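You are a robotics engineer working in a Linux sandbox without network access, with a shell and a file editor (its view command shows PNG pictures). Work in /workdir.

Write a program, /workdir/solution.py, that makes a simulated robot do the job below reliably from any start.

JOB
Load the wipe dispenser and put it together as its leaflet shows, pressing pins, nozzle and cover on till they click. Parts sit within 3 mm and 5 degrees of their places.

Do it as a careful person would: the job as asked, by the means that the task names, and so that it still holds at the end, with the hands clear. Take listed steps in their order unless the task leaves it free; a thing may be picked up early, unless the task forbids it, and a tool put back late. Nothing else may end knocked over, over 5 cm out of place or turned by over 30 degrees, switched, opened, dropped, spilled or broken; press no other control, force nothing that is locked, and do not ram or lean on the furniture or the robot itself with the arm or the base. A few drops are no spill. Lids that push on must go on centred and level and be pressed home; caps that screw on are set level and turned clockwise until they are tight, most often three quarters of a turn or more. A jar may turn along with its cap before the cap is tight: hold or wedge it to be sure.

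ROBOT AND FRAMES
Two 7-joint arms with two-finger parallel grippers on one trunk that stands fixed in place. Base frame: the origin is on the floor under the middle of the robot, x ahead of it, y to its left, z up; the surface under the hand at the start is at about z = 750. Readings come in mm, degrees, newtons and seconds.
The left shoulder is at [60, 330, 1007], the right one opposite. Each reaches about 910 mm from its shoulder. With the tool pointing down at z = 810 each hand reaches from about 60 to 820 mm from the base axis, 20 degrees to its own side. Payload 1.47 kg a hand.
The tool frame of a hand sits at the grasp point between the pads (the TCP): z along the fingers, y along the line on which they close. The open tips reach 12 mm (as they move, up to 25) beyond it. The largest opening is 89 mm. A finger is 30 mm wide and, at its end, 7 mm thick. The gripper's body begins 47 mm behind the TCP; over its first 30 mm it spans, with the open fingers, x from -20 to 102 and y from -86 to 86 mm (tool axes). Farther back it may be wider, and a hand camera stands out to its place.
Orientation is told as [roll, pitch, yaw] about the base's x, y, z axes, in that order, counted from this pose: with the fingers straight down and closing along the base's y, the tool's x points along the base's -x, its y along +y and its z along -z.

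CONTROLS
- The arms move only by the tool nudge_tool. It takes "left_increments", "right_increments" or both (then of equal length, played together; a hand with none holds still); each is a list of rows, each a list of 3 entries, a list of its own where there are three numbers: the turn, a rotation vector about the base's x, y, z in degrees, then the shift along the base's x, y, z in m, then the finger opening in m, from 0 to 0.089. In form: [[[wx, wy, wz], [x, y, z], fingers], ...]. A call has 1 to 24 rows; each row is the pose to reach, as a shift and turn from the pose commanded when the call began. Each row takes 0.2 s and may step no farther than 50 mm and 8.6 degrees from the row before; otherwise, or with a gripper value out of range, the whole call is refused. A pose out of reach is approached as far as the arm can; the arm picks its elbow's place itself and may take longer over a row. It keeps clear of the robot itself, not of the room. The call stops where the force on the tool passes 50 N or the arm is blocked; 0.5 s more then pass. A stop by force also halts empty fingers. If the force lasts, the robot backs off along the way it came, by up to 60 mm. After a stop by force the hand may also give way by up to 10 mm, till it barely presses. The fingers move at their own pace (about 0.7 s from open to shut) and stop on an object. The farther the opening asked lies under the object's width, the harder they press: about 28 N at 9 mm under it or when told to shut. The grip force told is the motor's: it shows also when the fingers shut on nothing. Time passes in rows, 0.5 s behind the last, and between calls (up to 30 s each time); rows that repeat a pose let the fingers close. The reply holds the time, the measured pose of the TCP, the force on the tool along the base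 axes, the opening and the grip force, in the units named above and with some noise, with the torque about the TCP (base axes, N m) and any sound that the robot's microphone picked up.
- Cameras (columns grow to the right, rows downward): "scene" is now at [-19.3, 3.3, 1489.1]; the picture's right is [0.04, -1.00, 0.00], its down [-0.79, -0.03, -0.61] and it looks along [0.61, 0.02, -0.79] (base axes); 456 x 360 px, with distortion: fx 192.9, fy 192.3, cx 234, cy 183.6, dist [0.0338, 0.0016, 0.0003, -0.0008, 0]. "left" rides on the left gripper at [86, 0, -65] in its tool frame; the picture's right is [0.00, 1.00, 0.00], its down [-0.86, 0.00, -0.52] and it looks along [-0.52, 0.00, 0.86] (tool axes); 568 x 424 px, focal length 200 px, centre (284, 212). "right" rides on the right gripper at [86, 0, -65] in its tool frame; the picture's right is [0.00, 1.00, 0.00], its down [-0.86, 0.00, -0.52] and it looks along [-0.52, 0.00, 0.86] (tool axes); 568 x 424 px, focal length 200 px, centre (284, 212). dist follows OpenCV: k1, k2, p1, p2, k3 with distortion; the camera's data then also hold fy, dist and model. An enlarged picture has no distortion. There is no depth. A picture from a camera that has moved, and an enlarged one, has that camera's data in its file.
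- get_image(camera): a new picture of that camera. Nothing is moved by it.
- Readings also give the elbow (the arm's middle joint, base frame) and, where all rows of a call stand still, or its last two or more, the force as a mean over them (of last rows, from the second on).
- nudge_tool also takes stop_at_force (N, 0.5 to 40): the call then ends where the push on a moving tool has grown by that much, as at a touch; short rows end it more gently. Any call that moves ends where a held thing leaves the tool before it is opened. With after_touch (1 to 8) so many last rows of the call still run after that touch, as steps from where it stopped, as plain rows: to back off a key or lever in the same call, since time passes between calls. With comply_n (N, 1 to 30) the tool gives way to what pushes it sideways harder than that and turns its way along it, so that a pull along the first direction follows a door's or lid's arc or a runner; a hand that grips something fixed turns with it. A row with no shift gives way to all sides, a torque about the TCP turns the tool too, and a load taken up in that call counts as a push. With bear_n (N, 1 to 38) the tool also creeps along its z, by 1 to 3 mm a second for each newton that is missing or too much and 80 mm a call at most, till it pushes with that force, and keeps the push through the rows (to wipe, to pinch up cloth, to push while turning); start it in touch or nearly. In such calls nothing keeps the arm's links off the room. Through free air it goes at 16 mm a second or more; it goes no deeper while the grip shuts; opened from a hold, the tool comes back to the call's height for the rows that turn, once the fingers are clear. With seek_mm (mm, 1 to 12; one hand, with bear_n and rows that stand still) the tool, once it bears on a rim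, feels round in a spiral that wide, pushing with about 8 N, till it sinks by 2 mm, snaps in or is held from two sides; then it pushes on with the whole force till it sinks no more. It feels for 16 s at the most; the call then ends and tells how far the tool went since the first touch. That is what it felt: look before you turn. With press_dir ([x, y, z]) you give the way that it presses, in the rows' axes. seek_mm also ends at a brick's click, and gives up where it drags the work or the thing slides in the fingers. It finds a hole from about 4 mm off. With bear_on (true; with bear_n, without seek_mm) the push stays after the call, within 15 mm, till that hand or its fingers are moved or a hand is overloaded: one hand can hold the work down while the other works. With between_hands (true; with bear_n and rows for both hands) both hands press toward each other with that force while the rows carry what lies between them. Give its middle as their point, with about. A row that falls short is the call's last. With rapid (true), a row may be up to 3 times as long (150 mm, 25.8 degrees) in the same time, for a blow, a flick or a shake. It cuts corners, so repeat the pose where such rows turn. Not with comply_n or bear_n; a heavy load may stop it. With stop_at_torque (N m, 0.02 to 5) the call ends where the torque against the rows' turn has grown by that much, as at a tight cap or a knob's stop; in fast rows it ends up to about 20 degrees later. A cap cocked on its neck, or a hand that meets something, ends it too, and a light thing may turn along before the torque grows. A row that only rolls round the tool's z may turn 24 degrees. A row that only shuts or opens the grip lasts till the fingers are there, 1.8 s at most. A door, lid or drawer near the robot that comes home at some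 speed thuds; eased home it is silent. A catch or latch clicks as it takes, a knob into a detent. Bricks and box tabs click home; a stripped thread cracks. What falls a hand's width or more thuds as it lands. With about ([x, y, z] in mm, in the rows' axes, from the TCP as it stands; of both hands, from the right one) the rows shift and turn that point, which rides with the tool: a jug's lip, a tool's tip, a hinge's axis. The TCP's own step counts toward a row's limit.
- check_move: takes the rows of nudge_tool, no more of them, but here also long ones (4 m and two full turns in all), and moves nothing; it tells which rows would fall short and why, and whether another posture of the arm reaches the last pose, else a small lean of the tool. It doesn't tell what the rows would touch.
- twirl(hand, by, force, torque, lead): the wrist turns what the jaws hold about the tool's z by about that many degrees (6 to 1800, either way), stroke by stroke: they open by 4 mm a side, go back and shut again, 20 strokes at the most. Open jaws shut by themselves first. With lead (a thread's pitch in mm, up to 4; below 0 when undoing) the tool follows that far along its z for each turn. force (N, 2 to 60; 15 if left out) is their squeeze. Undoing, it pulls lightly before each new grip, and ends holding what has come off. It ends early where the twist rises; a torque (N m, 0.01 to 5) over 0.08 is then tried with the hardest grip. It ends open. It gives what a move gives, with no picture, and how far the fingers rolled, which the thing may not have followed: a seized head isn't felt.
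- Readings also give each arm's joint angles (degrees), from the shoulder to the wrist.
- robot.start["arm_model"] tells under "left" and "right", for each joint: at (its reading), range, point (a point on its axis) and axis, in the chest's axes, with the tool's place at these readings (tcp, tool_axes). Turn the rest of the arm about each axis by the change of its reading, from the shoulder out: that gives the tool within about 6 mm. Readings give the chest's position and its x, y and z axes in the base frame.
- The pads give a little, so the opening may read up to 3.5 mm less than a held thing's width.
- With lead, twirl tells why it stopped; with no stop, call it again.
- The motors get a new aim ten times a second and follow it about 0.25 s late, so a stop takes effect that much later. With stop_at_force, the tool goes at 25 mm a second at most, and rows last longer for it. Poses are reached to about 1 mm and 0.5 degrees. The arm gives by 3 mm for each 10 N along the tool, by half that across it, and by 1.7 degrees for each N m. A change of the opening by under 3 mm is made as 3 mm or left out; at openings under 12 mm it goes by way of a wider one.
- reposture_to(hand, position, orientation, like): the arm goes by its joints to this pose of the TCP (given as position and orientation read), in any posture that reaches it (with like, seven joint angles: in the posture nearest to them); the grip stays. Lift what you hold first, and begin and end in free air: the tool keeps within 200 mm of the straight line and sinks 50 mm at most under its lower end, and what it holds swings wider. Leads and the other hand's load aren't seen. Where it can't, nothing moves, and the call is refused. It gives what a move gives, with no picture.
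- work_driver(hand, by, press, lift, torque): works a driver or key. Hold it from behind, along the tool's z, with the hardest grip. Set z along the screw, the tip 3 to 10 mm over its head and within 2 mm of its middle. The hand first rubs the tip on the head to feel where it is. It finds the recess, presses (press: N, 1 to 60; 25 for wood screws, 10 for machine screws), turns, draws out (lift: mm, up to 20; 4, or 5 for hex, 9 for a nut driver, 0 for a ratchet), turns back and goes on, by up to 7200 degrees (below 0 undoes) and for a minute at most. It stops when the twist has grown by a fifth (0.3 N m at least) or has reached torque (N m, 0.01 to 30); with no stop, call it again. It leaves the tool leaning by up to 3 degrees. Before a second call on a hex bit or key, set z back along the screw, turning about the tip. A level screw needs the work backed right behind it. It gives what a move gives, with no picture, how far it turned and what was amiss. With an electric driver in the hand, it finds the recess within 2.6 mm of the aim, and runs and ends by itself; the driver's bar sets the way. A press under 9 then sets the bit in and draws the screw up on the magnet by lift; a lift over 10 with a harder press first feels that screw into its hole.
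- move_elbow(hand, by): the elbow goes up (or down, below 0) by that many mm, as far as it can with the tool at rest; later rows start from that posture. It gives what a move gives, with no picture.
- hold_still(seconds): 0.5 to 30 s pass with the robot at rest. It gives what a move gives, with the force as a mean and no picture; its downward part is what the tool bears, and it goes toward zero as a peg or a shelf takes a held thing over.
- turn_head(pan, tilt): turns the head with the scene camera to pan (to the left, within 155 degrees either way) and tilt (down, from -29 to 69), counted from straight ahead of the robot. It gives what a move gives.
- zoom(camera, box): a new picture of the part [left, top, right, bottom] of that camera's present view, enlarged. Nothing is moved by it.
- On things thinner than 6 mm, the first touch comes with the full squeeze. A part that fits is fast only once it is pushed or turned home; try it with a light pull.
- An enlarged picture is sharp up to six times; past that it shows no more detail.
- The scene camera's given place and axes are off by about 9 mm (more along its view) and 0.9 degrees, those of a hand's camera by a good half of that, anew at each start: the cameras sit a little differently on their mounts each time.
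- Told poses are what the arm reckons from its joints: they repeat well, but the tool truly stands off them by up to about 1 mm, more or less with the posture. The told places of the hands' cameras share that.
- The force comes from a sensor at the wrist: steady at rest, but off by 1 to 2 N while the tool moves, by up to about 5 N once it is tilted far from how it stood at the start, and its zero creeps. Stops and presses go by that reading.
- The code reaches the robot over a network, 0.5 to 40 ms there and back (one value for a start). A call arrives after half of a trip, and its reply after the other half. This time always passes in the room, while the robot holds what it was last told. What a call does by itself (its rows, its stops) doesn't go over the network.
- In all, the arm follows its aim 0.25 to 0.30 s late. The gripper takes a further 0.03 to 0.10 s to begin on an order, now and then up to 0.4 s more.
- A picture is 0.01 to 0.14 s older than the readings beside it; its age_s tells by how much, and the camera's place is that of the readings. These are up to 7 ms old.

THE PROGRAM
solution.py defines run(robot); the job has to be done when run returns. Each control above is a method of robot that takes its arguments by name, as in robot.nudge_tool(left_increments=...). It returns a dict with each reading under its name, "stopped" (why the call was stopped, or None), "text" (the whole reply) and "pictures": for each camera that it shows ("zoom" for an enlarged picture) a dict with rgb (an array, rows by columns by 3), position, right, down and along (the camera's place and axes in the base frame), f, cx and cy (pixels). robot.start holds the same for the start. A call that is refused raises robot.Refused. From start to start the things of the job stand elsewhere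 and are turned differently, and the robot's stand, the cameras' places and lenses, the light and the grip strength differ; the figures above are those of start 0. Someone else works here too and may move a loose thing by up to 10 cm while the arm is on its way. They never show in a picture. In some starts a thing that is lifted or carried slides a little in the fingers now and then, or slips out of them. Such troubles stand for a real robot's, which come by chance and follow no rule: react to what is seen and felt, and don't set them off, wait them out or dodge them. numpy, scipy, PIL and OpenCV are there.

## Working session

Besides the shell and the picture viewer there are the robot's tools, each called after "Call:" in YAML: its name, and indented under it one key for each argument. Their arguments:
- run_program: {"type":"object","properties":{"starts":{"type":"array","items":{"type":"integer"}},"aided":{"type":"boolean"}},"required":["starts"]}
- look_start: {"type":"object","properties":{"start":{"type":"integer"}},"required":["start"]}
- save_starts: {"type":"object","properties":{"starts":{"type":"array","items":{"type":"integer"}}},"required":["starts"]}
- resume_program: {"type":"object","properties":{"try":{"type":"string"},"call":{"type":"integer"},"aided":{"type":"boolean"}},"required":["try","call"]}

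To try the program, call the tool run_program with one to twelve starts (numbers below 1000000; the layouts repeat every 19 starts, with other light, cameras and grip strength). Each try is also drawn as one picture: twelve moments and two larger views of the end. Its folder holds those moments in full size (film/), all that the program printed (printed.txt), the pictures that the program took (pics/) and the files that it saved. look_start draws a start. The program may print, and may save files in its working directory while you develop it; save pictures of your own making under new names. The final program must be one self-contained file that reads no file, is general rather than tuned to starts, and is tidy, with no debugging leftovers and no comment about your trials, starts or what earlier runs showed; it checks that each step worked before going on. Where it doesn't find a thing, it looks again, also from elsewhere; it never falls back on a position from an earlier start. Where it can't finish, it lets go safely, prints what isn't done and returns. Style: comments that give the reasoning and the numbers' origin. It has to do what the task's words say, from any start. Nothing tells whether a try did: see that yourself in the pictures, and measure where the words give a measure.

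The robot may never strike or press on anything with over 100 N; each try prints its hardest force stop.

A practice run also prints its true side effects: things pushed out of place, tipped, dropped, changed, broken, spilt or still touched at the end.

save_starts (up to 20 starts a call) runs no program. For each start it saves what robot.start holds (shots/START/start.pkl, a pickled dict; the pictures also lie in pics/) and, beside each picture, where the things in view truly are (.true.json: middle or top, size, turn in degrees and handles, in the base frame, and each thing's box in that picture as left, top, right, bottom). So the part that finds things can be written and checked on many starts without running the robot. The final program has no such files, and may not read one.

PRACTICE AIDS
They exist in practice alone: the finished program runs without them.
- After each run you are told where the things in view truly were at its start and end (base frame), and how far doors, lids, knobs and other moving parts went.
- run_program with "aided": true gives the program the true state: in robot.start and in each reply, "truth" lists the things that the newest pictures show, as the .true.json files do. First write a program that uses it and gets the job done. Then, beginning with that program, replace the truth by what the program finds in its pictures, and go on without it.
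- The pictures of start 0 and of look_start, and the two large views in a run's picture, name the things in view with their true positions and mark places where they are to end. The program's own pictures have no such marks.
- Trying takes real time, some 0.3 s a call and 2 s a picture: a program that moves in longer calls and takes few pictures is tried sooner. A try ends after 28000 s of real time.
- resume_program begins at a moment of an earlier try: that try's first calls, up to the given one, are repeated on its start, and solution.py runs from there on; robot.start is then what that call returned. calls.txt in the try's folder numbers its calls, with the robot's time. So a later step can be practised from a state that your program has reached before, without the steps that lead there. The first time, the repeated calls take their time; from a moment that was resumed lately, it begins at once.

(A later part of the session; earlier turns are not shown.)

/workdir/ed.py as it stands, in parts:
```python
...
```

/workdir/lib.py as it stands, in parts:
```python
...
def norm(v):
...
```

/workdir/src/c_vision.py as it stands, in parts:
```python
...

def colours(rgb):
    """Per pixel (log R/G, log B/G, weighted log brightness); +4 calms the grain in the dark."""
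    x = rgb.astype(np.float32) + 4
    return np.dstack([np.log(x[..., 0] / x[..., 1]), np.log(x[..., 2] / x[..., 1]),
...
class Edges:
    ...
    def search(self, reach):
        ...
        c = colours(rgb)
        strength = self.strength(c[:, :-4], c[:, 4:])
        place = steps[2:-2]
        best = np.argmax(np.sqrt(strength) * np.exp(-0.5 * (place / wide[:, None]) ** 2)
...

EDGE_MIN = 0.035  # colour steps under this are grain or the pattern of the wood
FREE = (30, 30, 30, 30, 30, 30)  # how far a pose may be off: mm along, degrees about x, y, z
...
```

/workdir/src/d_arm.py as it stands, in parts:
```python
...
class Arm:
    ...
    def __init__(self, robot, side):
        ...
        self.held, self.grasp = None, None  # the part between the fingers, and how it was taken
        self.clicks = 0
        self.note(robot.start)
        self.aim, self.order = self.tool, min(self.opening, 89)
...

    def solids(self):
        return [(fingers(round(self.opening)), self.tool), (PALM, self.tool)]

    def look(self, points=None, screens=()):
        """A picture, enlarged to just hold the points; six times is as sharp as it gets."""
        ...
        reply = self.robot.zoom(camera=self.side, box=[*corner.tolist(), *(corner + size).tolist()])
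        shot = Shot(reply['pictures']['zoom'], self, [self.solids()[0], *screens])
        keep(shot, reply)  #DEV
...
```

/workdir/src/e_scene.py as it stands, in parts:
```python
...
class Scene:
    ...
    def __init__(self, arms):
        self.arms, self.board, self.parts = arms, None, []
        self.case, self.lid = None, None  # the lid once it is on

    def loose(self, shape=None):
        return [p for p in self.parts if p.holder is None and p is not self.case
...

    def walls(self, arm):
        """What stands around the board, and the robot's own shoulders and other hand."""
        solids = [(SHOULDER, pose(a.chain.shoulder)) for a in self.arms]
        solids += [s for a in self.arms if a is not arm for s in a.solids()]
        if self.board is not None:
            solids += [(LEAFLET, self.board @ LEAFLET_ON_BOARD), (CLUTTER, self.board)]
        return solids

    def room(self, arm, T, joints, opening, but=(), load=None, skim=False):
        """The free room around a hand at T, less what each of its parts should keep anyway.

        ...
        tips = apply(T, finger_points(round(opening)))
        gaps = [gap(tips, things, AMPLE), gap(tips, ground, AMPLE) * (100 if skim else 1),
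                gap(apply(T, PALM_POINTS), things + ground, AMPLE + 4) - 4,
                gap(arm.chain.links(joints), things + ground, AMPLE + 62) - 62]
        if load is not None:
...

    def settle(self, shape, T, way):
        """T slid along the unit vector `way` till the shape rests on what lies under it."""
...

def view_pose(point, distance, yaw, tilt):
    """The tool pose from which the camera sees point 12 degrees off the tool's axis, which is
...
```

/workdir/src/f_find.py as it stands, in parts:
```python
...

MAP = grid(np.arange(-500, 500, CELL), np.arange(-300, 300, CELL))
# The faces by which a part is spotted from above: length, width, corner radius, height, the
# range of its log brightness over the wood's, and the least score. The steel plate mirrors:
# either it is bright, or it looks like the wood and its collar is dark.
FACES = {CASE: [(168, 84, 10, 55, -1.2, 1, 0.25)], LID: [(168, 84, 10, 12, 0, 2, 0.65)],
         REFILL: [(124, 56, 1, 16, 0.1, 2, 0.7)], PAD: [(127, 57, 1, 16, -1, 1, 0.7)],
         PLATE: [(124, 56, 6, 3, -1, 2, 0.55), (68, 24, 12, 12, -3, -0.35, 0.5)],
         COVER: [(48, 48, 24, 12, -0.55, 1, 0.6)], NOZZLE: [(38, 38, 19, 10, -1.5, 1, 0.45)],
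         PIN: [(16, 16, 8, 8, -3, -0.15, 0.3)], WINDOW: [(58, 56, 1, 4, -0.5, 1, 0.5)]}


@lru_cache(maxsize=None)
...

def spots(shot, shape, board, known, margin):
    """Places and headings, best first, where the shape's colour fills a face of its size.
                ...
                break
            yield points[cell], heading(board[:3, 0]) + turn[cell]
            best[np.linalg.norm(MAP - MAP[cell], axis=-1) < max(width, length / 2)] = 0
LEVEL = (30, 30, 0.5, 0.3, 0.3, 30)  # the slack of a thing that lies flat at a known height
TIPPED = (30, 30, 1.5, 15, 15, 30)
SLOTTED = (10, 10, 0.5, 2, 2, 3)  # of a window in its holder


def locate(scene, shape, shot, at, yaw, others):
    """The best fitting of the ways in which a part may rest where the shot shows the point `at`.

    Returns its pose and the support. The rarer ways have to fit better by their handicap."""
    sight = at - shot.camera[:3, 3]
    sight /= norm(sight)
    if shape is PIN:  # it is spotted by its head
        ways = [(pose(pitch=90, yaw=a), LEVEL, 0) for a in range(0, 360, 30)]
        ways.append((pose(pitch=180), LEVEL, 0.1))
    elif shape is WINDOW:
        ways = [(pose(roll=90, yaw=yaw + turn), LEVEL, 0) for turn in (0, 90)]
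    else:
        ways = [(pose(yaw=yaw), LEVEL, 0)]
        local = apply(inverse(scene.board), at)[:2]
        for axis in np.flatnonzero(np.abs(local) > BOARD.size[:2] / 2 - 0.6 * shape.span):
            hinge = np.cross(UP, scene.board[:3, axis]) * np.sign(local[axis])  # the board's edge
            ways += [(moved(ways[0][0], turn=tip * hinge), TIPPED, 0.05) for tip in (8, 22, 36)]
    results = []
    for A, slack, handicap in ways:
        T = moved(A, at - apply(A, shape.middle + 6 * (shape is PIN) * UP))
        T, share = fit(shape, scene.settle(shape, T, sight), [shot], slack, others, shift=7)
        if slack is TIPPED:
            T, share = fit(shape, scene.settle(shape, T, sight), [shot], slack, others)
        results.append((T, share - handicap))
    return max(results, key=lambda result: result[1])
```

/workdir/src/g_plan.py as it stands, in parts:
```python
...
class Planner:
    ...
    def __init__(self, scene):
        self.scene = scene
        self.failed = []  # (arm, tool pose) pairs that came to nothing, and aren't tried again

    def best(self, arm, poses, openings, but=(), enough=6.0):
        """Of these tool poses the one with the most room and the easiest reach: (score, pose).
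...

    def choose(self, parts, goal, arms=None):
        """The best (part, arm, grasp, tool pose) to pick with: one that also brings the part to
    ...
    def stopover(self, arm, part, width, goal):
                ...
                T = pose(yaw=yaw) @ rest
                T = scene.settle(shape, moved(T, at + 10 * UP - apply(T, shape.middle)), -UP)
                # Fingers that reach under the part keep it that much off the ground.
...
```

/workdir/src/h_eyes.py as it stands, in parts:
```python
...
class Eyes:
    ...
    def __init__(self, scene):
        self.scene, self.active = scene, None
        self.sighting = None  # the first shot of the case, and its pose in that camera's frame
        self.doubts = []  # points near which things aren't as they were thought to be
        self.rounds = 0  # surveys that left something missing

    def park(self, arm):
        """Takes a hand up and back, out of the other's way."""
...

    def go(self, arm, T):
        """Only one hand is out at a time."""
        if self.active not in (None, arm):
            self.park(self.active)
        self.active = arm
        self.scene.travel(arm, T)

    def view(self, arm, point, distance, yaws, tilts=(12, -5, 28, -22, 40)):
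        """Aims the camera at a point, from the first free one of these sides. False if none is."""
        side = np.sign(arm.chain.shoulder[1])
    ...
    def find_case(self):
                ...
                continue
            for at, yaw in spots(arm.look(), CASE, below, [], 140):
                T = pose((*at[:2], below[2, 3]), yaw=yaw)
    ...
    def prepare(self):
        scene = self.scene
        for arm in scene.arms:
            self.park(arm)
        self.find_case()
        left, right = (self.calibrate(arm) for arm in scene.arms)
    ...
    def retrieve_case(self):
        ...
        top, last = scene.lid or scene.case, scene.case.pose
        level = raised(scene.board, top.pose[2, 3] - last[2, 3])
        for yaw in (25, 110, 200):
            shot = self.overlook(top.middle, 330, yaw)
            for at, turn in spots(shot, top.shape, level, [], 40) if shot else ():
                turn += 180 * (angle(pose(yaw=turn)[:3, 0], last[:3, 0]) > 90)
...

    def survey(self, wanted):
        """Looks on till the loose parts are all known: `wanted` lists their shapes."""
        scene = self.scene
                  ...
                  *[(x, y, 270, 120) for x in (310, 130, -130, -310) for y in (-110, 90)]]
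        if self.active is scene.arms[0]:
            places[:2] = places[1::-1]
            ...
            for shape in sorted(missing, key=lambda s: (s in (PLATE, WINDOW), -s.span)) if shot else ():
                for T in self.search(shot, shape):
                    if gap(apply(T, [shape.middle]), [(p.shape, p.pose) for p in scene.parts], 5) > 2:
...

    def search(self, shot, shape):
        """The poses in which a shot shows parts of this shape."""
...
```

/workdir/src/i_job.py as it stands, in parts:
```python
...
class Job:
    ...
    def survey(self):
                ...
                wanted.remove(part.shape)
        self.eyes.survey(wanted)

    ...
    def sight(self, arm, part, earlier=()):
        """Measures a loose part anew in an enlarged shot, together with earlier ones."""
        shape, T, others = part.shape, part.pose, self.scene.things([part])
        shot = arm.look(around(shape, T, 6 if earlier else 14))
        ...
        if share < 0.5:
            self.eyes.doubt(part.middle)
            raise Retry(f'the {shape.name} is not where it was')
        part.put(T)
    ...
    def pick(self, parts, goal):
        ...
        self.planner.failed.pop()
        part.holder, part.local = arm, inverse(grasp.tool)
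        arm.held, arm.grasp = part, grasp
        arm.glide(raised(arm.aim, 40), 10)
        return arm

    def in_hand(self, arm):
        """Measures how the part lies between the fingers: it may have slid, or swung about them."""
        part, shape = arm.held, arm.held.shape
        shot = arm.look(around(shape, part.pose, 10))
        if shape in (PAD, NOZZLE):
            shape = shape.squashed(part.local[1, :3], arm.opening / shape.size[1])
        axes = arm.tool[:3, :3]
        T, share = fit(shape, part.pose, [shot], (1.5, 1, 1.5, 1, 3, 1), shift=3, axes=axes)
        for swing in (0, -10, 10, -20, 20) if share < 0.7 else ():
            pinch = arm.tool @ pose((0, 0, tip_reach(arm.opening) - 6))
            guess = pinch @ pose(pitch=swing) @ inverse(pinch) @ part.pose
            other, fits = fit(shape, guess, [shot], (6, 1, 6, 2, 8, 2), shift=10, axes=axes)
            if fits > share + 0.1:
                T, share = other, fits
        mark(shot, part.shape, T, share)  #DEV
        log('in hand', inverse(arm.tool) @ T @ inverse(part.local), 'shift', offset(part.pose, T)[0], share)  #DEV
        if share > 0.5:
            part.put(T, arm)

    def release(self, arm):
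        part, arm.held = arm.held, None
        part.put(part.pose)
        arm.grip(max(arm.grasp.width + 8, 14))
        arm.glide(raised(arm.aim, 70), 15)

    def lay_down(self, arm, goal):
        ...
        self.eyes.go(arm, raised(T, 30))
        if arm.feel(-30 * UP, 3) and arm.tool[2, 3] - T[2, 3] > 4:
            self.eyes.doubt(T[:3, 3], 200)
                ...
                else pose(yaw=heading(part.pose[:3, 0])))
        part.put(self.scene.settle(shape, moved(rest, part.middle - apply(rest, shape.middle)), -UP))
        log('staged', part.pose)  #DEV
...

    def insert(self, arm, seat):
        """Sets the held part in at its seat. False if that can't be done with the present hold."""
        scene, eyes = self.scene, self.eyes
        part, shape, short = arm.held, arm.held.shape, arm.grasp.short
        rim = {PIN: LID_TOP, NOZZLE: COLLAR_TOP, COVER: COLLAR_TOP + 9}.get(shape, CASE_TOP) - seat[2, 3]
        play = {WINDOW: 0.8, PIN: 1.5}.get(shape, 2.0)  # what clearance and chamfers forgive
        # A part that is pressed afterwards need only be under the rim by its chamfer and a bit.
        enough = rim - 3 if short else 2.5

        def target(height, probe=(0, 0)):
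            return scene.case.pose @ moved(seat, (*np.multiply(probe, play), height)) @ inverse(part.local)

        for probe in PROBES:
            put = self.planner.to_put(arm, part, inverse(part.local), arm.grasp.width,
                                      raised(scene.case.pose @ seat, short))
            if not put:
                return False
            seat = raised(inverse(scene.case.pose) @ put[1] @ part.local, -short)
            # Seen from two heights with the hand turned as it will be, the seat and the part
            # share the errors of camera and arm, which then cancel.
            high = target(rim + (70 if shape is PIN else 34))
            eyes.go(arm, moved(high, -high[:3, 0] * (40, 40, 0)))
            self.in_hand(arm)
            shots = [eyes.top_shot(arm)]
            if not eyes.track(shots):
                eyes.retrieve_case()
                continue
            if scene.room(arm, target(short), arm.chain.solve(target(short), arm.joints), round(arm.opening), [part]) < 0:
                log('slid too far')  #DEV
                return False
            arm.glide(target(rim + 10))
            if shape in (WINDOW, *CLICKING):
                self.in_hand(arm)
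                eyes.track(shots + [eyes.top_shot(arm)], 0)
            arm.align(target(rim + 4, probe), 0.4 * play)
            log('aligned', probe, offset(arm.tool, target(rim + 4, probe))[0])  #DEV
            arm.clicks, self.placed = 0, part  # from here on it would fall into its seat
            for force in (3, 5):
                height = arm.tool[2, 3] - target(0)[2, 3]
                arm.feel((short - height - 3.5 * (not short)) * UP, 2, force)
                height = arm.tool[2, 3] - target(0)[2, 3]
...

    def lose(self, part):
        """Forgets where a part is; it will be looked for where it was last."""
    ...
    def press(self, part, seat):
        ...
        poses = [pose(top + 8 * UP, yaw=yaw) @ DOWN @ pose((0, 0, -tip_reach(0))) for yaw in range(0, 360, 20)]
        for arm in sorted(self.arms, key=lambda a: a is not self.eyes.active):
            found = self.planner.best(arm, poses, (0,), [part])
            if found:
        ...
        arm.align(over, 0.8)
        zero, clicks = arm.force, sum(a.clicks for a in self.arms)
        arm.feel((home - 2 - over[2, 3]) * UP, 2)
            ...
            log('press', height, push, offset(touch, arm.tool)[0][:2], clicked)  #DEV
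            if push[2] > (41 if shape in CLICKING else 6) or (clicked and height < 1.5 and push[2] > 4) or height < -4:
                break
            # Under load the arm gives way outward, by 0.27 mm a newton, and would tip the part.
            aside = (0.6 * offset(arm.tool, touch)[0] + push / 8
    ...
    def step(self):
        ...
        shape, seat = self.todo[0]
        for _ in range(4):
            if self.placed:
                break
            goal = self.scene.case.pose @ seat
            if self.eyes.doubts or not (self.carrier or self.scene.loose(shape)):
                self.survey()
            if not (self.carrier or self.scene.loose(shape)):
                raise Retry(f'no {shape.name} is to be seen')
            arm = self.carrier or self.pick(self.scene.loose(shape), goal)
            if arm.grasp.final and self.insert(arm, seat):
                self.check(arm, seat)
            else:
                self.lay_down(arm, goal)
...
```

View /workdir/pics/m1.png

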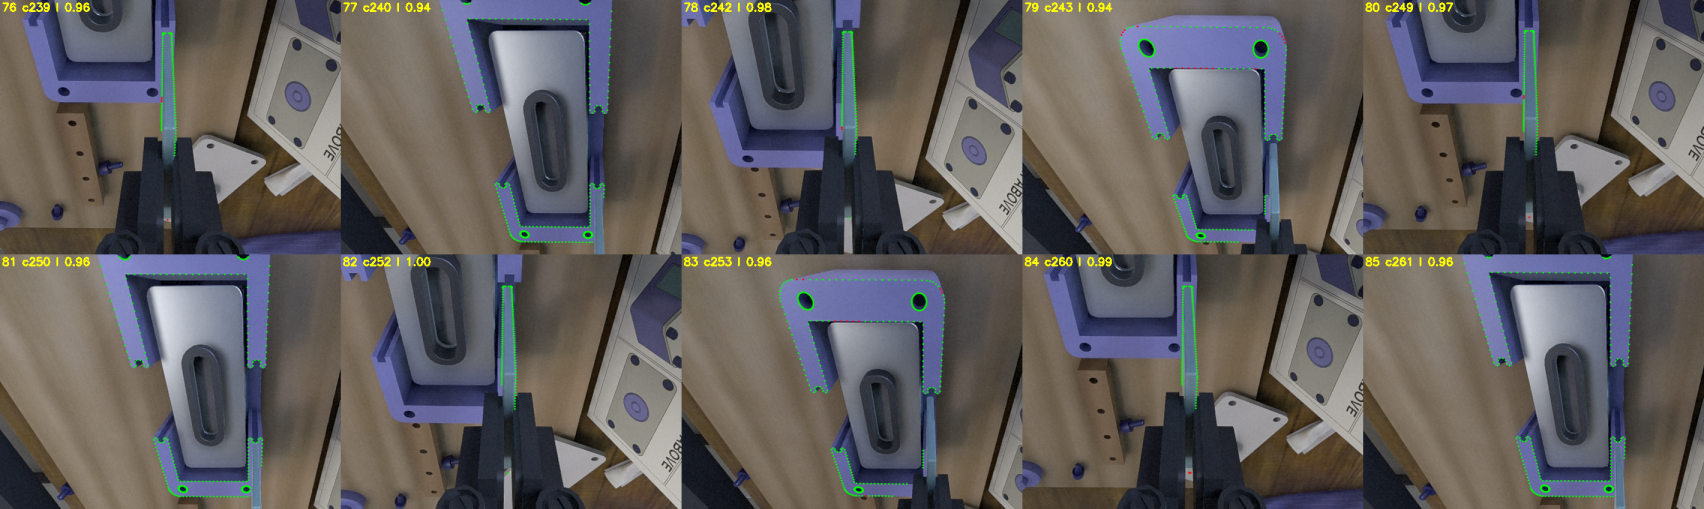

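```bash
cd /workdir && for s in 19 20 22 25 28; do grep -E "in hand|lowered|check" runs/021_start$s/log.txt | grep -B1 -A1 -E "lowered (wipe|mois|weig)" | grep -v "^--" | awk -v s=$s '{gsub(/[\[\]|]/," ")} /in hand/{h=$1" hand "$4" "$5" "$6" p"$8" q"$NF} /lowered/{l=$3" touch "$8} /check/{print s,h,"|",l,"| check",$3,$4,$5,"q"$9}'; done; cat > t_dbg.py <<'E'
import sys,pickle
from lib import *
import lib
SH={v.name:v for v in vars(lib).values() if isinstance(v,Shape)}
def load(run,k):
    import glob
    path=sorted(glob.glob(f'/workdir/runs/{run}*'))[-1]
    st=pickle.load(open(f'{path}/state{k:02d}.pkl','rb')); first=pickle.load(open(f'{path}/state00.pkl','rb'))['start']
    class R: start=first
    job=Job(R); sc=job.scene
    for a,d in zip(job.arms,st['arms']):
        a.__dict__.update(d); side=np.sign(a.chain.shoulder[1]); a.tool=a.aim=pose((350, side * 350, 1040), yaw=side * 60) @ DOWN
    sc.board=st['board']
    for n,T,inside in st['parts']:
        p=Part(SH[n],T); sc.parts.append(p)
        if n=='case': sc.case=p
        if inside: p.holder=sc.case
        if inside and n=='lid': sc.lid=p
    job.todo=job.todo[k:]
    return job
E
cat > /tmp/d.py <<'E'
import sys; sys.path.insert(0,'/workdir')
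from t_dbg import *
job=load('021_start28',2); sc=job.scene; p=sc.loose(REFILL)[0]; print(fmt(p.pose))
for arm in job.arms:
  for g in grasps(REFILL)[:6:2]:
    for A in alike(REFILL,p.pose):
        T=A@g.tool; q=arm.chain.solve(T)
        if q is None: print(arm.side,None); continue
        w=[arm.chain.solve(W,q) for W in (T@pose((0,0,-100)),raised(T,60))]
        print(arm.side,fmt(T@DOWN),q.round(),round(arm.chain.ease(q)),[round(arm.chain.ease(x)) for x in w],[round(sc.room(arm,W,q,72,[p],skim=True),1) for W in (T,T@pose((0,0,-100)))])
for x,y in ((629,85),(679,185),(679,-115)):
  for arm in job.arms:
    print(x,y,arm.side,[None if (q:=arm.chain.solve(pose((x,y,z),yaw=90*np.sign(arm.chain.shoulder[1]))@DOWN)) is None else int(q[3]) for z in (850,890,930,970,1010)])
E
OMP_NUM_THREADS=1 python3 /tmp/d.py; python3 - <<'E'
import json,glob
print(sorted({tuple(t['middle'][:2]) for s in range(19) for f in glob.glob(f'/workdir/shots/{s}/pics/*scene*.true.json') for t in (lambda d: d if isinstance(d,list) else d.get('things',[]))(json.load(open(f))) if 'case' in t['name']}))
E
```

```text
19 80 hand 3.2 1.7 4.5 p-1.9 q0.67 | moisture touch -0.65 | check -2.6 0.8 12.9 q0.83
19 107 hand 1.0 -0.6 0.1 p-0.4 q0.99 | wipe touch -0.68 | check -0.1 -0.8 21.5 q0.96
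19 128 hand -0.2 -0.5 6.3 p-0.1 q1.0 | wipe touch -0.35 | check -0.2 -0.0 37.4 q1.0
19 148 hand -0.6 -0.6 -0.1 p0.0 q0.93 | weight touch -0.82 | check -0.3 0.4 53.5 q0.98
20 76 hand -0.4 -0.9 0.2 p0.0 q0.99 | moisture touch -1.17 | check 1.0 0.6 10.3 q0.95
20 97 hand -0.1 -0.8 -0.0 p-0.2 q0.97 | wipe touch -0.38 | check -0.2 0.6 21.6 q1.0
20 118 hand 0.1 -0.8 1.0 p-0.2 q0.95 | wipe touch -0.47 | check 0.2 0.3 37.5 q0.98
20 138 hand -0.3 -0.8 0.2 p0.1 q0.95 | weight touch -0.76 | check 0.2 0.6 53.1 q0.96
22 90 hand -0.3 0.0 1.1 p-0.5 q1.0 | moisture touch -1.74 | check 0.9 1.2 13.2 q0.82
22 135 hand -0.5 -0.0 0.9 p1.5 q0.82 | wipe touch 1.48 | check 0.1 -0.9 21.8 q0.97
22 170 hand -0.1 -0.2 -0.1 p-0.2 q0.94 | wipe touch -0.3 | check 0.0 0.2 37.1 q0.99
22 190 hand -0.2 -0.2 -0.4 p-0.0 q0.89 | weight touch -0.92 | check 0.1 0.3 53.1 q0.89
25 75 hand 0.0 -0.3 0.3 p0.1 q1.0 | moisture touch -0.58 | check -0.6 -0.6 11.6 q0.97
25 96 hand 0.0 -0.4 0.4 p-0.3 q0.96 | wipe touch -0.39 | check 0.4 0.6 21.7 q0.99
25 117 hand 0.2 -0.4 0.3 p-0.1 q0.9 | wipe touch -0.68 | check 0.5 0.5 37.4 q0.98
25 137 hand -0.5 -0.5 -0.0 p0.1 q0.83 | weight touch -1.13 | check -0.6 0.7 53.2 q0.99
28 68 hand -0.5 0.2 0.6 p-0.1 q1.0 | moisture touch -0.97 | check 0.1 -0.1 10.4 q0.98
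28 88 hand -0.1 0.1 0.7 p-0.2 q1.0 | wipe touch 0.13 | check 0.3 0.1 21.7 q1.0
[287.6 232.3 761.4 | -0.0 0.0 58.9]
left [287.6 232.4 787.3 | -0.0 0.0 58.9] [ 23. -22.   0. 173.   0.  28. -98.] 4 [11, 7] [np.float64(-52.2), np.float64(-52.2)]
left [287.6 232.4 787.3 | 0.0 -0.0 -121.1] [ 23. -22.   0. 173.   0.  28.  82.] 4 [11, 7] [np.float64(-52.0), np.float64(-52.0)]
left [287.6 232.4 787.3 | -0.0 0.0 58.9] [ 23. -22.   0. 173.   0.  28. -98.] 4 [11, 7] [np.float64(-52.2), np.float64(-52.2)]
left [287.6 232.4 787.3 | 0.0 -0.0 -121.1] [ 23. -22.   0. 173.   0.  28.  82.] 4 [11, 7] [np.float64(-52.0), np.float64(-52.0)]
left [288.2 233.4 789.5 | -0.0 -10.0 58.9] [ 27. -22.   0. 173. -20.  30. -76.] 4 [11, 7] [np.float64(-52.7), np.float64(-52.7)]
left [287.0 231.3 789.5 | 0.0 -10.0 -121.1] [ 18. -20.   0. 171.  18.  33.  62.] 6 [14, 9] [np.float64(-42.0), np.float64(-42.0)]
right [287.6 232.4 787.3 | -0.0 0.0 58.9] [  68.   39.    0.   93.    0.   48. -171.] -13 [-13, -13] [15.0, np.float64(-11.5)]
right [287.6 232.4 787.3 | 0.0 -0.0 -121.1] [68. 38.  0. 93.  0. 48.  9.] -11 [-11, -11] [15.0, np.float64(-11.5)]
right [287.6 232.4 787.3 | -0.0 0.0 58.9] [  68.   39.    0.   93.    0.   48. -171.] -13 [-13, -13] [15.0, np.float64(-11.5)]
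right [287.6 232.4 787.3 | 0.0 -0.0 -121.1] [68. 38.  0. 93.  0. 48.  9.] -11 [-11, -11] [15.0, np.float64(-11.5)]
right [288.2 233.4 789.5 | -0.0 -10.0 58.9] [  68.   33.    0.  105.   -3.   32. -168.] -11 [-12, -11] [15.0, 15.0]
right [287.0 231.3 789.5 | 0.0 -10.0 -121.1] [67. 46.  0. 79.  2. 66.  8.] -10 [-10, -10] [15.0, np.float64(-12.7)]
629 85 left [86, 84, 80, 75, 68]
629 85 right [46, 39, None, None, None]
679 185 left [81, 78, 74, 68, 61]
679 185 right [None, None, None, None, None]
679 -115 left [None, None, None, None, None]
679 -115 right [73, 70, 66, 59, 49]Traceback (most recent call last):
  File "<stdin>", line 2, in <module>
KeyError: 'middle'
```

```bash
cd /workdir && python3 - <<'E'
from ed import *
# ---- vision: noise floor
sub('c_vision.py',"""        strength = self.strength(c[:, :-4], c[:, 4:])
""","""        grain = GRAIN / (4 + (rgb[:, :-4] + rgb[:, 4:]).mean(2) / 2)
        strength = np.maximum(self.strength(c[:, :-4], c[:, 4:]) - grain, 0) + 1e-4
""")
sub('c_vision.py',"""

def colours(rgb):""","""GRAIN = 1.5  # grey levels by which neighbouring pixels differ even after smoothing


def colours(rgb):""")
sub('c_vision.py',"EDGE_MIN = 0.035  # colour steps under this are grain or the pattern of the wood","EDGE_MIN = 0.025  # colour steps under this are the pattern of the wood")
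# ---- arm: parking pose
sub('d_arm.py',"""        self.clicks = 0
""","""        self.taken = None  # the part's pose in the tool frame when the fingers had shut
        self.clicks = 0
        outward = np.sign(self.chain.shoulder[1])
        self.rest = pose((350, outward * 350, 1040), yaw=outward * 60) @ DOWN  # out of the other's way
""")
sub('d_arm.py',"""    def solids(self):
        return [(fingers(round(self.opening)), self.tool), (PALM, self.tool)]

""","")
sub('d_arm.py',"[self.solids()[0], *screens]","[(fingers(round(self.opening)), self.tool), *screens]")
# ---- scene
sub('e_scene.py',"  # the lid once it is on\n","  # the lid once it is on\n        self.active = None  # the arm that is out; the other one waits\n")
between('e_scene.py','    def walls(self, arm):','    def room(self','''    def walls(self, arm):
        """What stands around the board, and the other arm, which is parked before this one moves."""
        other = next(a for a in self.arms if a is not arm)
        T = other.rest if other is self.active else other.tool
        solids = [(SHOULDER, pose(other.chain.shoulder)), (fingers(89), T), (PALM, T)]
        if self.board is not None:
            solids += [(LEAFLET, self.board @ LEAFLET_ON_BOARD), (CLUTTER, self.board)]
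        return solids

''')
sub('e_scene.py',"""        gaps = [gap(tips, things, AMPLE), gap(tips, ground, AMPLE) * (100 if skim else 1),
                gap(apply(T, PALM_POINTS), things + ground, AMPLE + 4) - 4,
""","""        own = [(SHOULDER, pose(arm.chain.shoulder))]
        gaps = [gap(tips, things + own, AMPLE), gap(tips, ground, AMPLE) * (100 if skim else 1),
                gap(apply(T, PALM_POINTS), things + own + ground, AMPLE + 4) - 4,
""")
between('e_scene.py','    def settle(self','def view_pose','''
def settle(shape, T, way, under):
    """T slid along the unit vector `way` till the shape rests on the solids under it."""
    T, points = moved(T, -30 * way), np.vstack([shape.samples[0], (0, 0, 0)])
    for _ in range(12):
        T = moved(T, way * gap(apply(T, points), under, 30))
    return T


''')
sub('e_scene.py','''    def walls(self''','''    def assembly(self):
        return [(p.shape, p.pose) for p in self.parts if self.case in (p, p.holder)]

    def screens(self, but=()):
        """What may hide a part. The board counts as lower, to leave the parts on it their foot."""
        return self.things(but) + [(BOARD, raised(self.board, -1.5))]

    def walls(self''')
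# ---- find
sub('f_find.py',"""MAP = grid(np.arange(-500, 500, CELL), np.arange(-300, 300, CELL))
""","""MAP = grid(np.arange(-500, 500, CELL), np.arange(-300, 300, CELL))
TABLE_FRONT = 30  # the table's width before the board


def level(length, width, beyond=np.nan):
    \"\"\"Heights over the map: 0 in a rectangle round its middle. Where they are NaN, nothing is sought.\"\"\"
    return np.where((np.abs(MAP[..., :2]) < (length / 2, width / 2)).all(-1), 0, beyond)


GROUND = level(*BOARD.size[:2], -BOARD_THICKNESS) + level(1000, BOARD.size[1] + 2 * TABLE_FRONT + 16)
""")
between('f_find.py','def spots(','        light = ','''def spots(shot, shape, frame, floor, known=()):
    """Places and headings, best first, where the shape's colour fills a face of its size.

    Searched is the floor, which is told in `frame`, except where known things show."""
    for length, width, radius, height, dark, bright, least in FACES[shape]:
        points = apply(frame, MAP + (height + np.nan_to_num(floor))[..., None] * UP)
        uv = shot.project(points)[0]
        seen = shot.inside(uv) & np.isfinite(floor)
        if not (seen & (floor == 0)).any():
            return
        colour = pick_pixels(shot.colours, uv)
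        wood = np.median(colour[seen & (floor == 0)], 0)
''')
sub('f_find.py',"heading(board[:3, 0]) + turn[cell]","heading(frame[:3, 0]) + turn[cell]")
sub('f_find.py',"TIPPED = (30, 30, 1.5, 15, 15, 30)\n","TIPPED = (30, 30, 1.5, 15, 15, 30)\nASKEW = (30, 30, 10, 20, 20, 30)  # of one that has come to lie on other things\n")
between('f_find.py','def locate(',None,'''def locate(scene, shape, shot, at, yaw, others):
    """The best fitting of the ways in which a part may rest where the shot shows the point `at`.

    Returns its pose and the support. The rarer ways have to fit better by their handicap."""
    sight = at - shot.camera[:3, 3]
    sight /= norm(sight)
    local = apply(inverse(scene.board), at)
    grounds = [scene.ground() + [(STANDS, scene.board)] * (shape is PAD)]
    if local[2] > 50:
        grounds = [grounds[0] + scene.assembly()]
    elif scene.inset(at) < 25 and shape.span < 45:  # it may lie low behind the board's edge
        grounds.append(scene.ground()[1:])
    if shape is PIN:  # it is spotted by its head
        ways = [(pose(pitch=90, yaw=a), LEVEL, 0) for a in range(0, 360, 30)]
        ways.append((pose(pitch=180), LEVEL, 0.05))
    else:
        flat = [pose(roll=90, yaw=yaw + a) for a in (0, 90)] if shape is WINDOW else [pose(yaw=yaw)]
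        ways = [(A, LEVEL, 0) for A in flat]
        for axis in np.flatnonzero(np.abs(local[:2]) > BOARD.size[:2] / 2 - 0.6 * shape.span):
            hinge = np.cross(UP, scene.board[:3, axis]) * np.sign(local[axis])  # the board's edge
            ways += [(moved(A, turn=tip * hinge), TIPPED, 0.05) for A in flat for tip in (8, 22, 36)]
    results = []
    for (A, slack, handicap), under in itertools.product(ways, grounds):
        T = moved(A, at - apply(A, shape.middle + 6 * (shape is PIN) * UP))
        T, share = fit(shape, settle(shape, T, sight, under), [shot], slack, others, shift=7)
        if slack is TIPPED:
            T, share = fit(shape, settle(shape, T, sight, under), [shot], slack, others)
        # It has to rest on something, and can't be inside the board or in the air before the table.
        if (gap(apply(T, [shape.middle]), scene.ground(), 5) > 1
                and apply(inverse(scene.board) @ T, shape.middle)[1] > -BOARD.size[1] / 2 - TABLE_FRONT - 3):
            results.append((T, share - handicap))
    best = max(results, key=lambda result: result[1], default=(T, 0.0))
    if best[1] < 0.8 and gap(apply(best[0], shape.skin), scene.things(), 9) < 9:
        T = best[0]
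        for reach in (8, 4):
            T, share = fit(shape, T, [shot], ASKEW, others, reach)
        best = max(best, (T, share - 0.15), key=lambda result: result[1])
    return best
''')
# ---- plan
between('g_plan.py','    def best(self','    def choose(','''    def best(self, arm, poses, openings, but, enough, rise, back=0):
        """Of these tool poses the one with the most room and the easiest reach: (score, pose).

        The hand must be able to come from `back` along its own axis, and to `rise` straight up.
        More room than `enough` counts no more. None if no pose is free."""
        found, most = None, -np.inf
        solved = [(arm.chain.solve(T), T) for T in poses if T[2, 2] < -0.4 and not any(
            a is arm and max(map(norm, offset(T, F))) < 6 for a, F in self.failed)]
        for joints, T in sorted(solved, key=lambda pair: -arm.chain.ease(pair[0])):
            bonus = min(arm.chain.ease(joints), 30) / 8
            if bonus < 0 or enough + bonus <= most:
                break
            room = min(self.scene.room(arm, T, joints, opening, but, skim=True) for opening in openings)
            if room < 0.5 or min(room, enough) + bonus <= most:
                continue
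            way = [raised(T, rise), T @ pose((0, 0, -back))]
            if min(arm.chain.ease(arm.chain.solve(W, joints)) for W in way) < 0:
                continue
            way += [raised(T, 25)] + [T @ pose((0, 0, -d)) for d in (12, 30, 60) if d < back]
            room = min(room, enough, *(self.scene.room(arm, W, joints, max(openings), but, skim=True)
                                       for W in way))
            if room >= 0.5 and room + bonus > most:
                found, most = (room + bonus, T), room + bonus
        return found

    def to_take(self, arm, part, grasp, T=None):
        poses = [A @ grasp.tool for A in alike(part.shape, part.pose if T is None else T)]
        return self.best(arm, poses, (grasp.wide, grasp.width), [part], 6, 60, HOVER)

    def to_put(self, arm, part, tool, width, T):
        """How to let go of a part at T; `tool` is the tool's pose in the part's frame."""
        return self.best(arm, [A @ tool for A in alike(part.shape, T)], (width, width + 8), [part], 3, 72)

''')
sub('g_plan.py',"T = scene.settle(shape, moved(T, at + 10 * UP - apply(T, shape.middle)), -UP)","T = settle(shape, moved(T, at + 10 * UP - apply(T, shape.middle)), -UP, scene.ground())")
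# ---- eyes
f='h_eyes.py'
sub(f,"self.scene, self.active = scene, None","self.scene = scene")
sub(f,"        self.rounds = 0 ","        self.dropped = False  # whether a part may have fallen into or onto the case\n        self.rounds = 0 ")
between(f,'    def park(self','    def view(','''    def go(self, arm, T):
        """Moves an arm to T. Only one is out at a time."""
        scene = self.scene
        if scene.active not in (None, arm):
            scene.travel(scene.active, scene.active.rest)
        scene.active = arm
        scene.travel(arm, T)

''')
sub(f,"""        for arm in scene.arms:
            self.park(arm)
""","""        for arm in scene.arms:
            scene.travel(arm, arm.rest)
""")
sub(f,"spots(arm.look(), CASE, below, [], 140)","spots(arm.look(), CASE, below, level(1000, 600))")
sub(f,"level = raised(scene.board, top.pose[2, 3] - last[2, 3])","frame = raised(scene.board, top.pose[2, 3] - last[2, 3])")
sub(f,"spots(shot, top.shape, level, [], 40)","spots(shot, top.shape, frame, level(900, 400))")
sub(f,"self.active is scene.arms[0]","scene.active is scene.arms[0]")
sub(f,'''    def survey(self, wanted):
        """Looks on till the loose parts are all known: `wanted` lists their shapes."""''','''    def survey(self, wanted, step):
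        """Looks on till the loose parts are all known: `wanted` lists their shapes.
        step: the shape and seat of the part that is next to go in."""''')
sub(f,"for T in self.search(shot, shape):","for T in self.search(shot, shape, step[1] if shape is step[0] and self.dropped else None):")
between(f,'    def search(self',None,'''    def search(self, shot, shape, seat):
        """The poses in which a shot shows parts of this shape. With the seat of a part that
        was dropped, it is also looked for there and on top of the case."""
        scene, arm = self.scene, shot.arm
        places = [(scene.board @ slot, SLOTTED) for slot in WINDOWS_ON_BOARD if shape is WINDOW]
        known = [(p.shape, p.pose) for p in scene.parts] + [(LEAFLET, scene.board @ LEAFLET_ON_BOARD)]
        floors = [(scene.board, GROUND, known)]
        if seat is not None:
            places.append((scene.case.pose @ raised(seat, 12 * (shape is PIN)), (5, 5, 4, 4, 4, 8)))
            floors.append((raised(scene.case.pose, LID_TOP if scene.lid else CASE_TOP), level(300, 220),
                           [solid for solid in known if solid[0] is shape]))
        for T, slack in places:
            if shot.inside(shot.project(around(shape, T, 0))[0]).all():
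                close = arm.look(around(shape, T, 12))
                T, share = fit(shape, T, [close], slack, scene.things(), shift=5)
                mark(close, shape, T, share)  #DEV
                log('slot', T, share)  #DEV
                if share > 0.65:
                    yield T
        for at, yaw in itertools.chain(*(spots(shot, shape, *floor) for floor in floors)):
            T, share = locate(scene, shape, shot, at, yaw, scene.screens())
            mark(shot, shape, T, share)  #DEV
            if 0.4 < share < 0.9:  # an enlarged picture settles the doubt
                close = arm.look(around(shape, T, 15))
                T, share = locate(scene, shape, close, at, heading(T[:3, 0]), scene.screens())
                mark(close, shape, T, share)  #DEV
            log('spot', shape.name, T, share)  #DEV
            if share > 0.65:
                yield T
''')
# ---- job
f='i_job.py'
sub(f,"self.eyes.survey(wanted)","self.eyes.survey(wanted, self.todo[0])")
sub(f,"self.eyes.active","self.scene.active",0)
sub(f,"part.shape, part.pose, self.scene.things([part])","part.shape, part.pose, self.scene.screens([part])")
sub(f,"""        part.holder, part.local = arm, inverse(grasp.tool)
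        arm.held, arm.grasp = part, grasp
""","""        # The fingers draw the part to their middle and square; along them it stays as it lay.
        shift, turn = offset(np.eye(4), inverse(arm.tool) @ T)
        arm.taken = pose(shift * (1, 0, 1), pitch=turn[1]) @ inverse(grasp.tool)
        part.holder, part.local = arm, arm.taken
        arm.held, arm.grasp = part, grasp
""")
between(f,'    def in_hand(self','    def release(','''    def in_hand(self, arm):
        """Measures how the part lies between the fingers: it may have slid, or swung about them."""
        part, shape = arm.held, arm.held.shape
        shot = arm.look(around(shape, part.pose, 10))
        slack, swings = (1, 1, 2, 1, 2.5, 1), (0, -10, 10, -20, 20)
        if shape in (PAD, NOZZLE):
            shape = shape.squashed(part.local[1, :3], arm.opening / shape.size[1])
        elif arm.grasp.width == WINDOW.size[1]:  # seen edge on, it shows no more than a slide
            slack, swings = (0.3, 0.15, 4, 0.15, 0.3, 0.15), (0,)
        pinch = pose((0, 0, tip_reach(arm.opening) - 6))
        best, most = None, 0.45
        for swing, slide in itertools.product(swings, (0, 4, 8)):
            guess = arm.tool @ pinch @ pose(pitch=swing) @ inverse(pinch) @ arm.taken
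            T, share = fit(shape, raised(guess, -slide), [shot], slack, axes=arm.tool[:3, :3])
            if share - 0.1 * bool(swing) > most + 0.03:
                best, most = T, share - 0.1 * bool(swing)
            if most > 0.9:
                break
        if best is not None:
            mark(shot, part.shape, best, most)  #DEV
            part.put(best, arm)
        log('in hand', *offset(pose(apply(arm.taken, shape.middle)) @ pose()[:, :] , pose(apply(part.local, shape.middle)))[:1], offset(arm.taken, part.local)[1], most)  #DEV

''')
sub(f,"arm.tool[2, 3] - T[2, 3] > 4:","arm.tool[2, 3] - T[2, 3] > 6:")
sub(f,"self.scene.settle(shape, moved(rest, part.middle - apply(rest, shape.middle)), -UP)","settle(shape, moved(rest, part.middle - apply(rest, shape.middle)), -UP, self.scene.ground())")
between(f,'    def insert(self','    def lose(','''    def insert(self, arm, seat):
        """Sets the held part in at its seat. False if that can't be done with the present hold."""
        scene, eyes = self.scene, self.eyes
        part, shape, short = arm.held, arm.held.shape, arm.grasp.short
        rim = {PIN: LID_TOP, NOZZLE: COLLAR_TOP, COVER: COLLAR_TOP + 9}.get(shape, CASE_TOP) - seat[2, 3]
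        play = {WINDOW: 0.8, PIN: 1.5}.get(shape, 2.0)  # what clearance and chamfers forgive
        # From this height over its seat on, a part is guided and can be let go.
        enough = {WINDOW: 35, PAD: 8, REFILL: 8, PLATE: 8}.get(shape, rim - 2.5)

        def target(height, probe=(0, 0)):
            return scene.case.pose @ moved(seat, (*np.multiply(probe, play), height)) @ inverse(part.local)

        def plan(seats):
            """Of these seats, which are alike, the one that the hand gets to best."""
            tools = [scene.case.pose @ raised(S, short + 2) @ inverse(part.local) for S in seats]
            put = self.planner.best(arm, tools, (arm.grasp.width, arm.grasp.width + 8), [part], 3, 70)
            return put and next((S,) for S, T in zip(seats, tools) if T is put[1])

        for probe in PROBES:
            if not (chosen := plan(alike(shape, seat))):
                return False
            seat = chosen[0]
            # Seen from two heights with the hand turned as it will be, the seat and the part
            # share the errors of camera and arm, which then cancel. The first look is from as
            # steeply above as the arm allows.
            looks = [moved(target(rim + up), -target(0)[:3, 0] * (aside, aside, 0))
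                     for up, aside in ((70, 40), (34, 40), (20, 40), (34, 0), (12, 0))[shape is not PIN:]]
            eyes.go(arm, next((T for T in looks if scene.room_at(arm, T) > 4), looks[-1]))
            self.in_hand(arm)
            shots = [eyes.top_shot(arm)]
            if not eyes.track(shots):
                eyes.retrieve_case()
                continue
            if not plan([seat]):
                continue
            arm.glide(target(rim + 10))
            self.in_hand(arm)
            if shape in (WINDOW, *CLICKING):
                eyes.track(shots + [eyes.top_shot(arm)], 0)
            arm.align(target(rim + 4, probe), 0.4 * play)
            log('aligned', probe, offset(arm.tool, target(rim + 4, probe))[0])  #DEV
            height = self.lower(arm, target(0)[2, 3], short, rim, enough)
            if height < enough:
                self.release(arm)
                stands = shape in CLICKING or (shape is WINDOW and height > 2)
                part.put(scene.case.pose @ raised(seat, height * stands), scene.case)
                self.placed = part
                return True
            arm.glide(raised(arm.aim, rim + 10 - height), 10)
        return False

    def lower(self, arm, home, short, rim, enough):
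        """Lowers the held part by touch; returns how far it then is over its seat.

        home is the tool's height with the part in its seat. Under the rim, rubbing may end
        a move early, so it goes on with a little more force."""
        arm.clicks = 0
        for force in (3, 5, 8):
            try:
                arm.feel((home + (short or -3.5) - arm.tool[2, 3]) * UP, 2, force)
            except Slipped:
                if arm.tool[2, 3] - home > enough:
                    raise
                break
            height = arm.tool[2, 3] - home
            log('lowered', arm.held.shape.name, bool(arm.stopped), height, arm.force)  #DEV
            if height < short + 2.5 or (force > 3 and height > rim - 2):
                break
        return arm.tool[2, 3] - home

''')
sub(f,"""        self.eyes.doubt(part.middle)
        self.placed = None""","""        self.eyes.doubt(part.middle)
        self.placed, self.eyes.dropped = None, True""")
sub(f,"self.planner.best(arm, poses, (0,), [part])","self.planner.best(arm, poses, (0,), [part], 6, 40)")
sub(f,"""            if push[2] > (41 if shape in CLICKING else 6) or (clicked and height < 1.5 and push[2] > 4) or height < -4:
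                break
""","""            if push[2] > (41 if shape in CLICKING else 12) or height < -4:
                break
            if clicked and height < 1.5 and push[2] > (15 if height < 0.5 else 22):
                break
""")
sub(f,"zero, clicks = arm.force, sum(a.clicks for a in self.arms)","zero = arm.force")
between(f,"        for _ in range(4):\n            if self.placed:","        if not self.placed:",'''        for _ in range(4):
            goal = self.scene.case.pose @ seat
            if self.eyes.doubts or not (self.placed or self.carrier or self.scene.loose(shape)):
                self.survey()
            for part in self.scene.loose(shape):
                if seated(shape, part.pose, goal):  # it has fallen into place
                    part.put(part.pose, self.scene.case)
                    self.placed = part
            if self.placed:
                break
            if not (self.carrier or self.scene.loose(shape)):
                raise Retry(f'no {shape.name} is to be seen')
            arm = self.carrier or self.pick(self.scene.loose(shape), goal)
            if arm.grasp.final and self.insert(arm, seat):
                self.check(arm, seat)
            else:
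                self.lay_down(arm, goal)
''')
sub(f,"if shape in CLICKING or norm(self.placed.local[:3, 3] - seat[:3, 3]) > 1:","if shape in CLICKING or (shape is WINDOW and self.placed.local[2, 3] > seat[2, 3] + 1):")
sub(f,"""        elif arm.held:
            self.placed = None
""","")
sub('/workdir/x_run.py',"job.eyes.active and job.eyes.active.side","sc.active and sc.active.side")
sub('/workdir/x_run.py',"job.eyes.active={","sc.active={")
sub('/workdir/x_run.py',"for a in job.arms: job.eyes.park(a)","job.scene.travel(job.scene.active,job.scene.active.rest)")
E
cat t_plan.py; cat t_det.py
```

```text
from vw import *
import json,time
NAME={'dispenser lid':LID,'weight plate':PLATE,'wipe refill':REFILL,'moisture pad':PAD,'nozzle cover':COVER,'nozzle':NOZZLE,'corner pin':PIN,'side window':WINDOW}
def world(st):
    start=pickle.load(open(f'shots/{st}/start.pkl','rb')); r=FA(); r.start=start
    arms=[Arm(r,s) for s in('left','right')]
    for a,s in zip(arms,(1,-1)): a.tool=a.aim=pose((350,s*350,1040),yaw=s*60)@DOWN
    tr=json.load(open(f'shots/{st}/pics/000_scene.true.json'))['things']
    b=[x for x in tr if 'board' in x['name']][0]['centre']
    sc=Scene(arms); sc.board=pose((b[0],b[1],762),yaw=-90); case=Part(CASE,sc.board@CASE_ON_BOARD); sc.parts=[case]
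    for x in tr:
        sh=NAME.get(x['name'])
        if not sh: continue
        A=pose(yaw=x['yaw']); c=np.array(x['centre'])
        if sh is PIN: A=pose(pitch=x['tilt'],yaw=x['yaw'])
        elif x['tilt']>2: A=moved(A,turn=(0,x['tilt']*np.sign(c[0]-b[0]),0))
        sc.parts.append(Part(sh,moved(A,c-apply(A,sh.middle))))
        if sh is not WINDOW and sh is not PAD: sc.parts[-1].put(sc.settle(sh,sc.parts[-1].pose,-UP))
    return sc,case
if __name__=='__main__':
  for st in map(int,sys.argv[1:]):
    sc,case=world(st); pl=Planner(sc); out=[]; t0=time.time()
    for sh,seat in STEPS:
        goal=raised(case.pose@seat,SHORT.get(sh,0)); o=sh.name.split()[-1][:3]+':'; t1=time.time()
        try:
          for k in range(3):
            part,arm,g,T=pl.choose(sc.loose(sh),goal)
            o+=arm.side[0]+('%.0f'%g.cost if g.cost else '')+'(%.0f)'%(pl.to_take(arm,part,g)[0])
            A=T@inverse(g.tool); keep=arm.tool; arm.tool=T; part.put(A,arm)
            if g.final and pl.to_put(arm,part,g.tool,g.width,goal): arm.tool=keep; break
            arm.tool=pl.stopover(arm,part,g.width,goal); P=part.pose
            if sh is PIN: P=pose(P[:3,3],pitch=90,yaw=heading(P[:3,2]))
            part.put(sc.settle(sh,P,-UP)); arm.tool=keep; o+='>'
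          else: o+='LOOP'
        except Retry as e: o+='FAIL '+str(e); part=([p for p in sc.parts if p.shape is sh and p.holder is not case])[0]
        part.put(case.pose@seat,case); out.append(o+('[%.0fs]'%(time.time()-t1) if time.time()-t1>5 else ''))
    print(st,'%.0fs'%(time.time()-t0),' '.join(out),flush=True)
from vw import *
import json,time
NAME={'dispenser lid':LID,'weight plate':PLATE,'wipe refill':REFILL,'moisture pad':PAD,'nozzle cover':COVER,'nozzle':NOZZLE,'corner pin':PIN}
ims=[]
for r in sys.argv[1:]:
    D=loadrun(r)['shots']; st=int(r.split('start')[1])%19
    tr=json.load(open(f'shots/{st}/pics/000_scene.true.json'))['things']
    b=[x for x in tr if 'board' in x['name']][0]['centre']
    for p in D:
        if not any(m[0]=='board' for m in p['marks']): continue
        sc=Scene([]); sc.board=pose((b[0],b[1],762),yaw=-90); sc.parts=[Part(CASE,sc.board@CASE_ON_BOARD)]
        s=mkshot(p); t0=time.time(); out=[]; nf=0
        for sh in (LID,REFILL,PAD,PLATE,COVER,NOZZLE,PIN):
            for at,yaw in spots(s,sh,sc.board,[(x.shape,x.pose) for x in sc.parts],40):
                if any(norm(x.middle-at)<12 for x in sc.parts): continue
                T,q=locate(sc,sh,s,at,yaw,sc.things())
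                c=apply(T,sh.middle); cand=[x for x in tr if NAME.get(x['name']) is sh]
                x=min(cand,key=lambda x:norm(np.array(x['centre'])-c)); e=c-x['centre']
                if norm(e)>25 and q<0.5: nf+=1; continue
                out.append(f"{sh.name.split()[-1][:3]} {q:.2f}"+((f" e{norm(e[:2]):.0f}/{e[2]:.0f}" if norm(e)>2.5 else '')+(f" T{angle(T[:3,2],UP):.0f}/{x['tilt']}" if abs(angle(T[:3,2],UP)-x['tilt'])>2 or x['tilt'] not in(0,90) else '') if norm(e)<25 else ' FALSE'))
                if q>0.6: sc.parts.append(Part(sh,T))
        print(st,p['side'][0],'%.1fs f%d'%(time.time()-t0,nf),'|'.join(out))
        ims.append(draw(s,[(x.shape,x.pose) for x in sc.parts]))
sheet(ims[:12],cols=4,scale=0.8)
```

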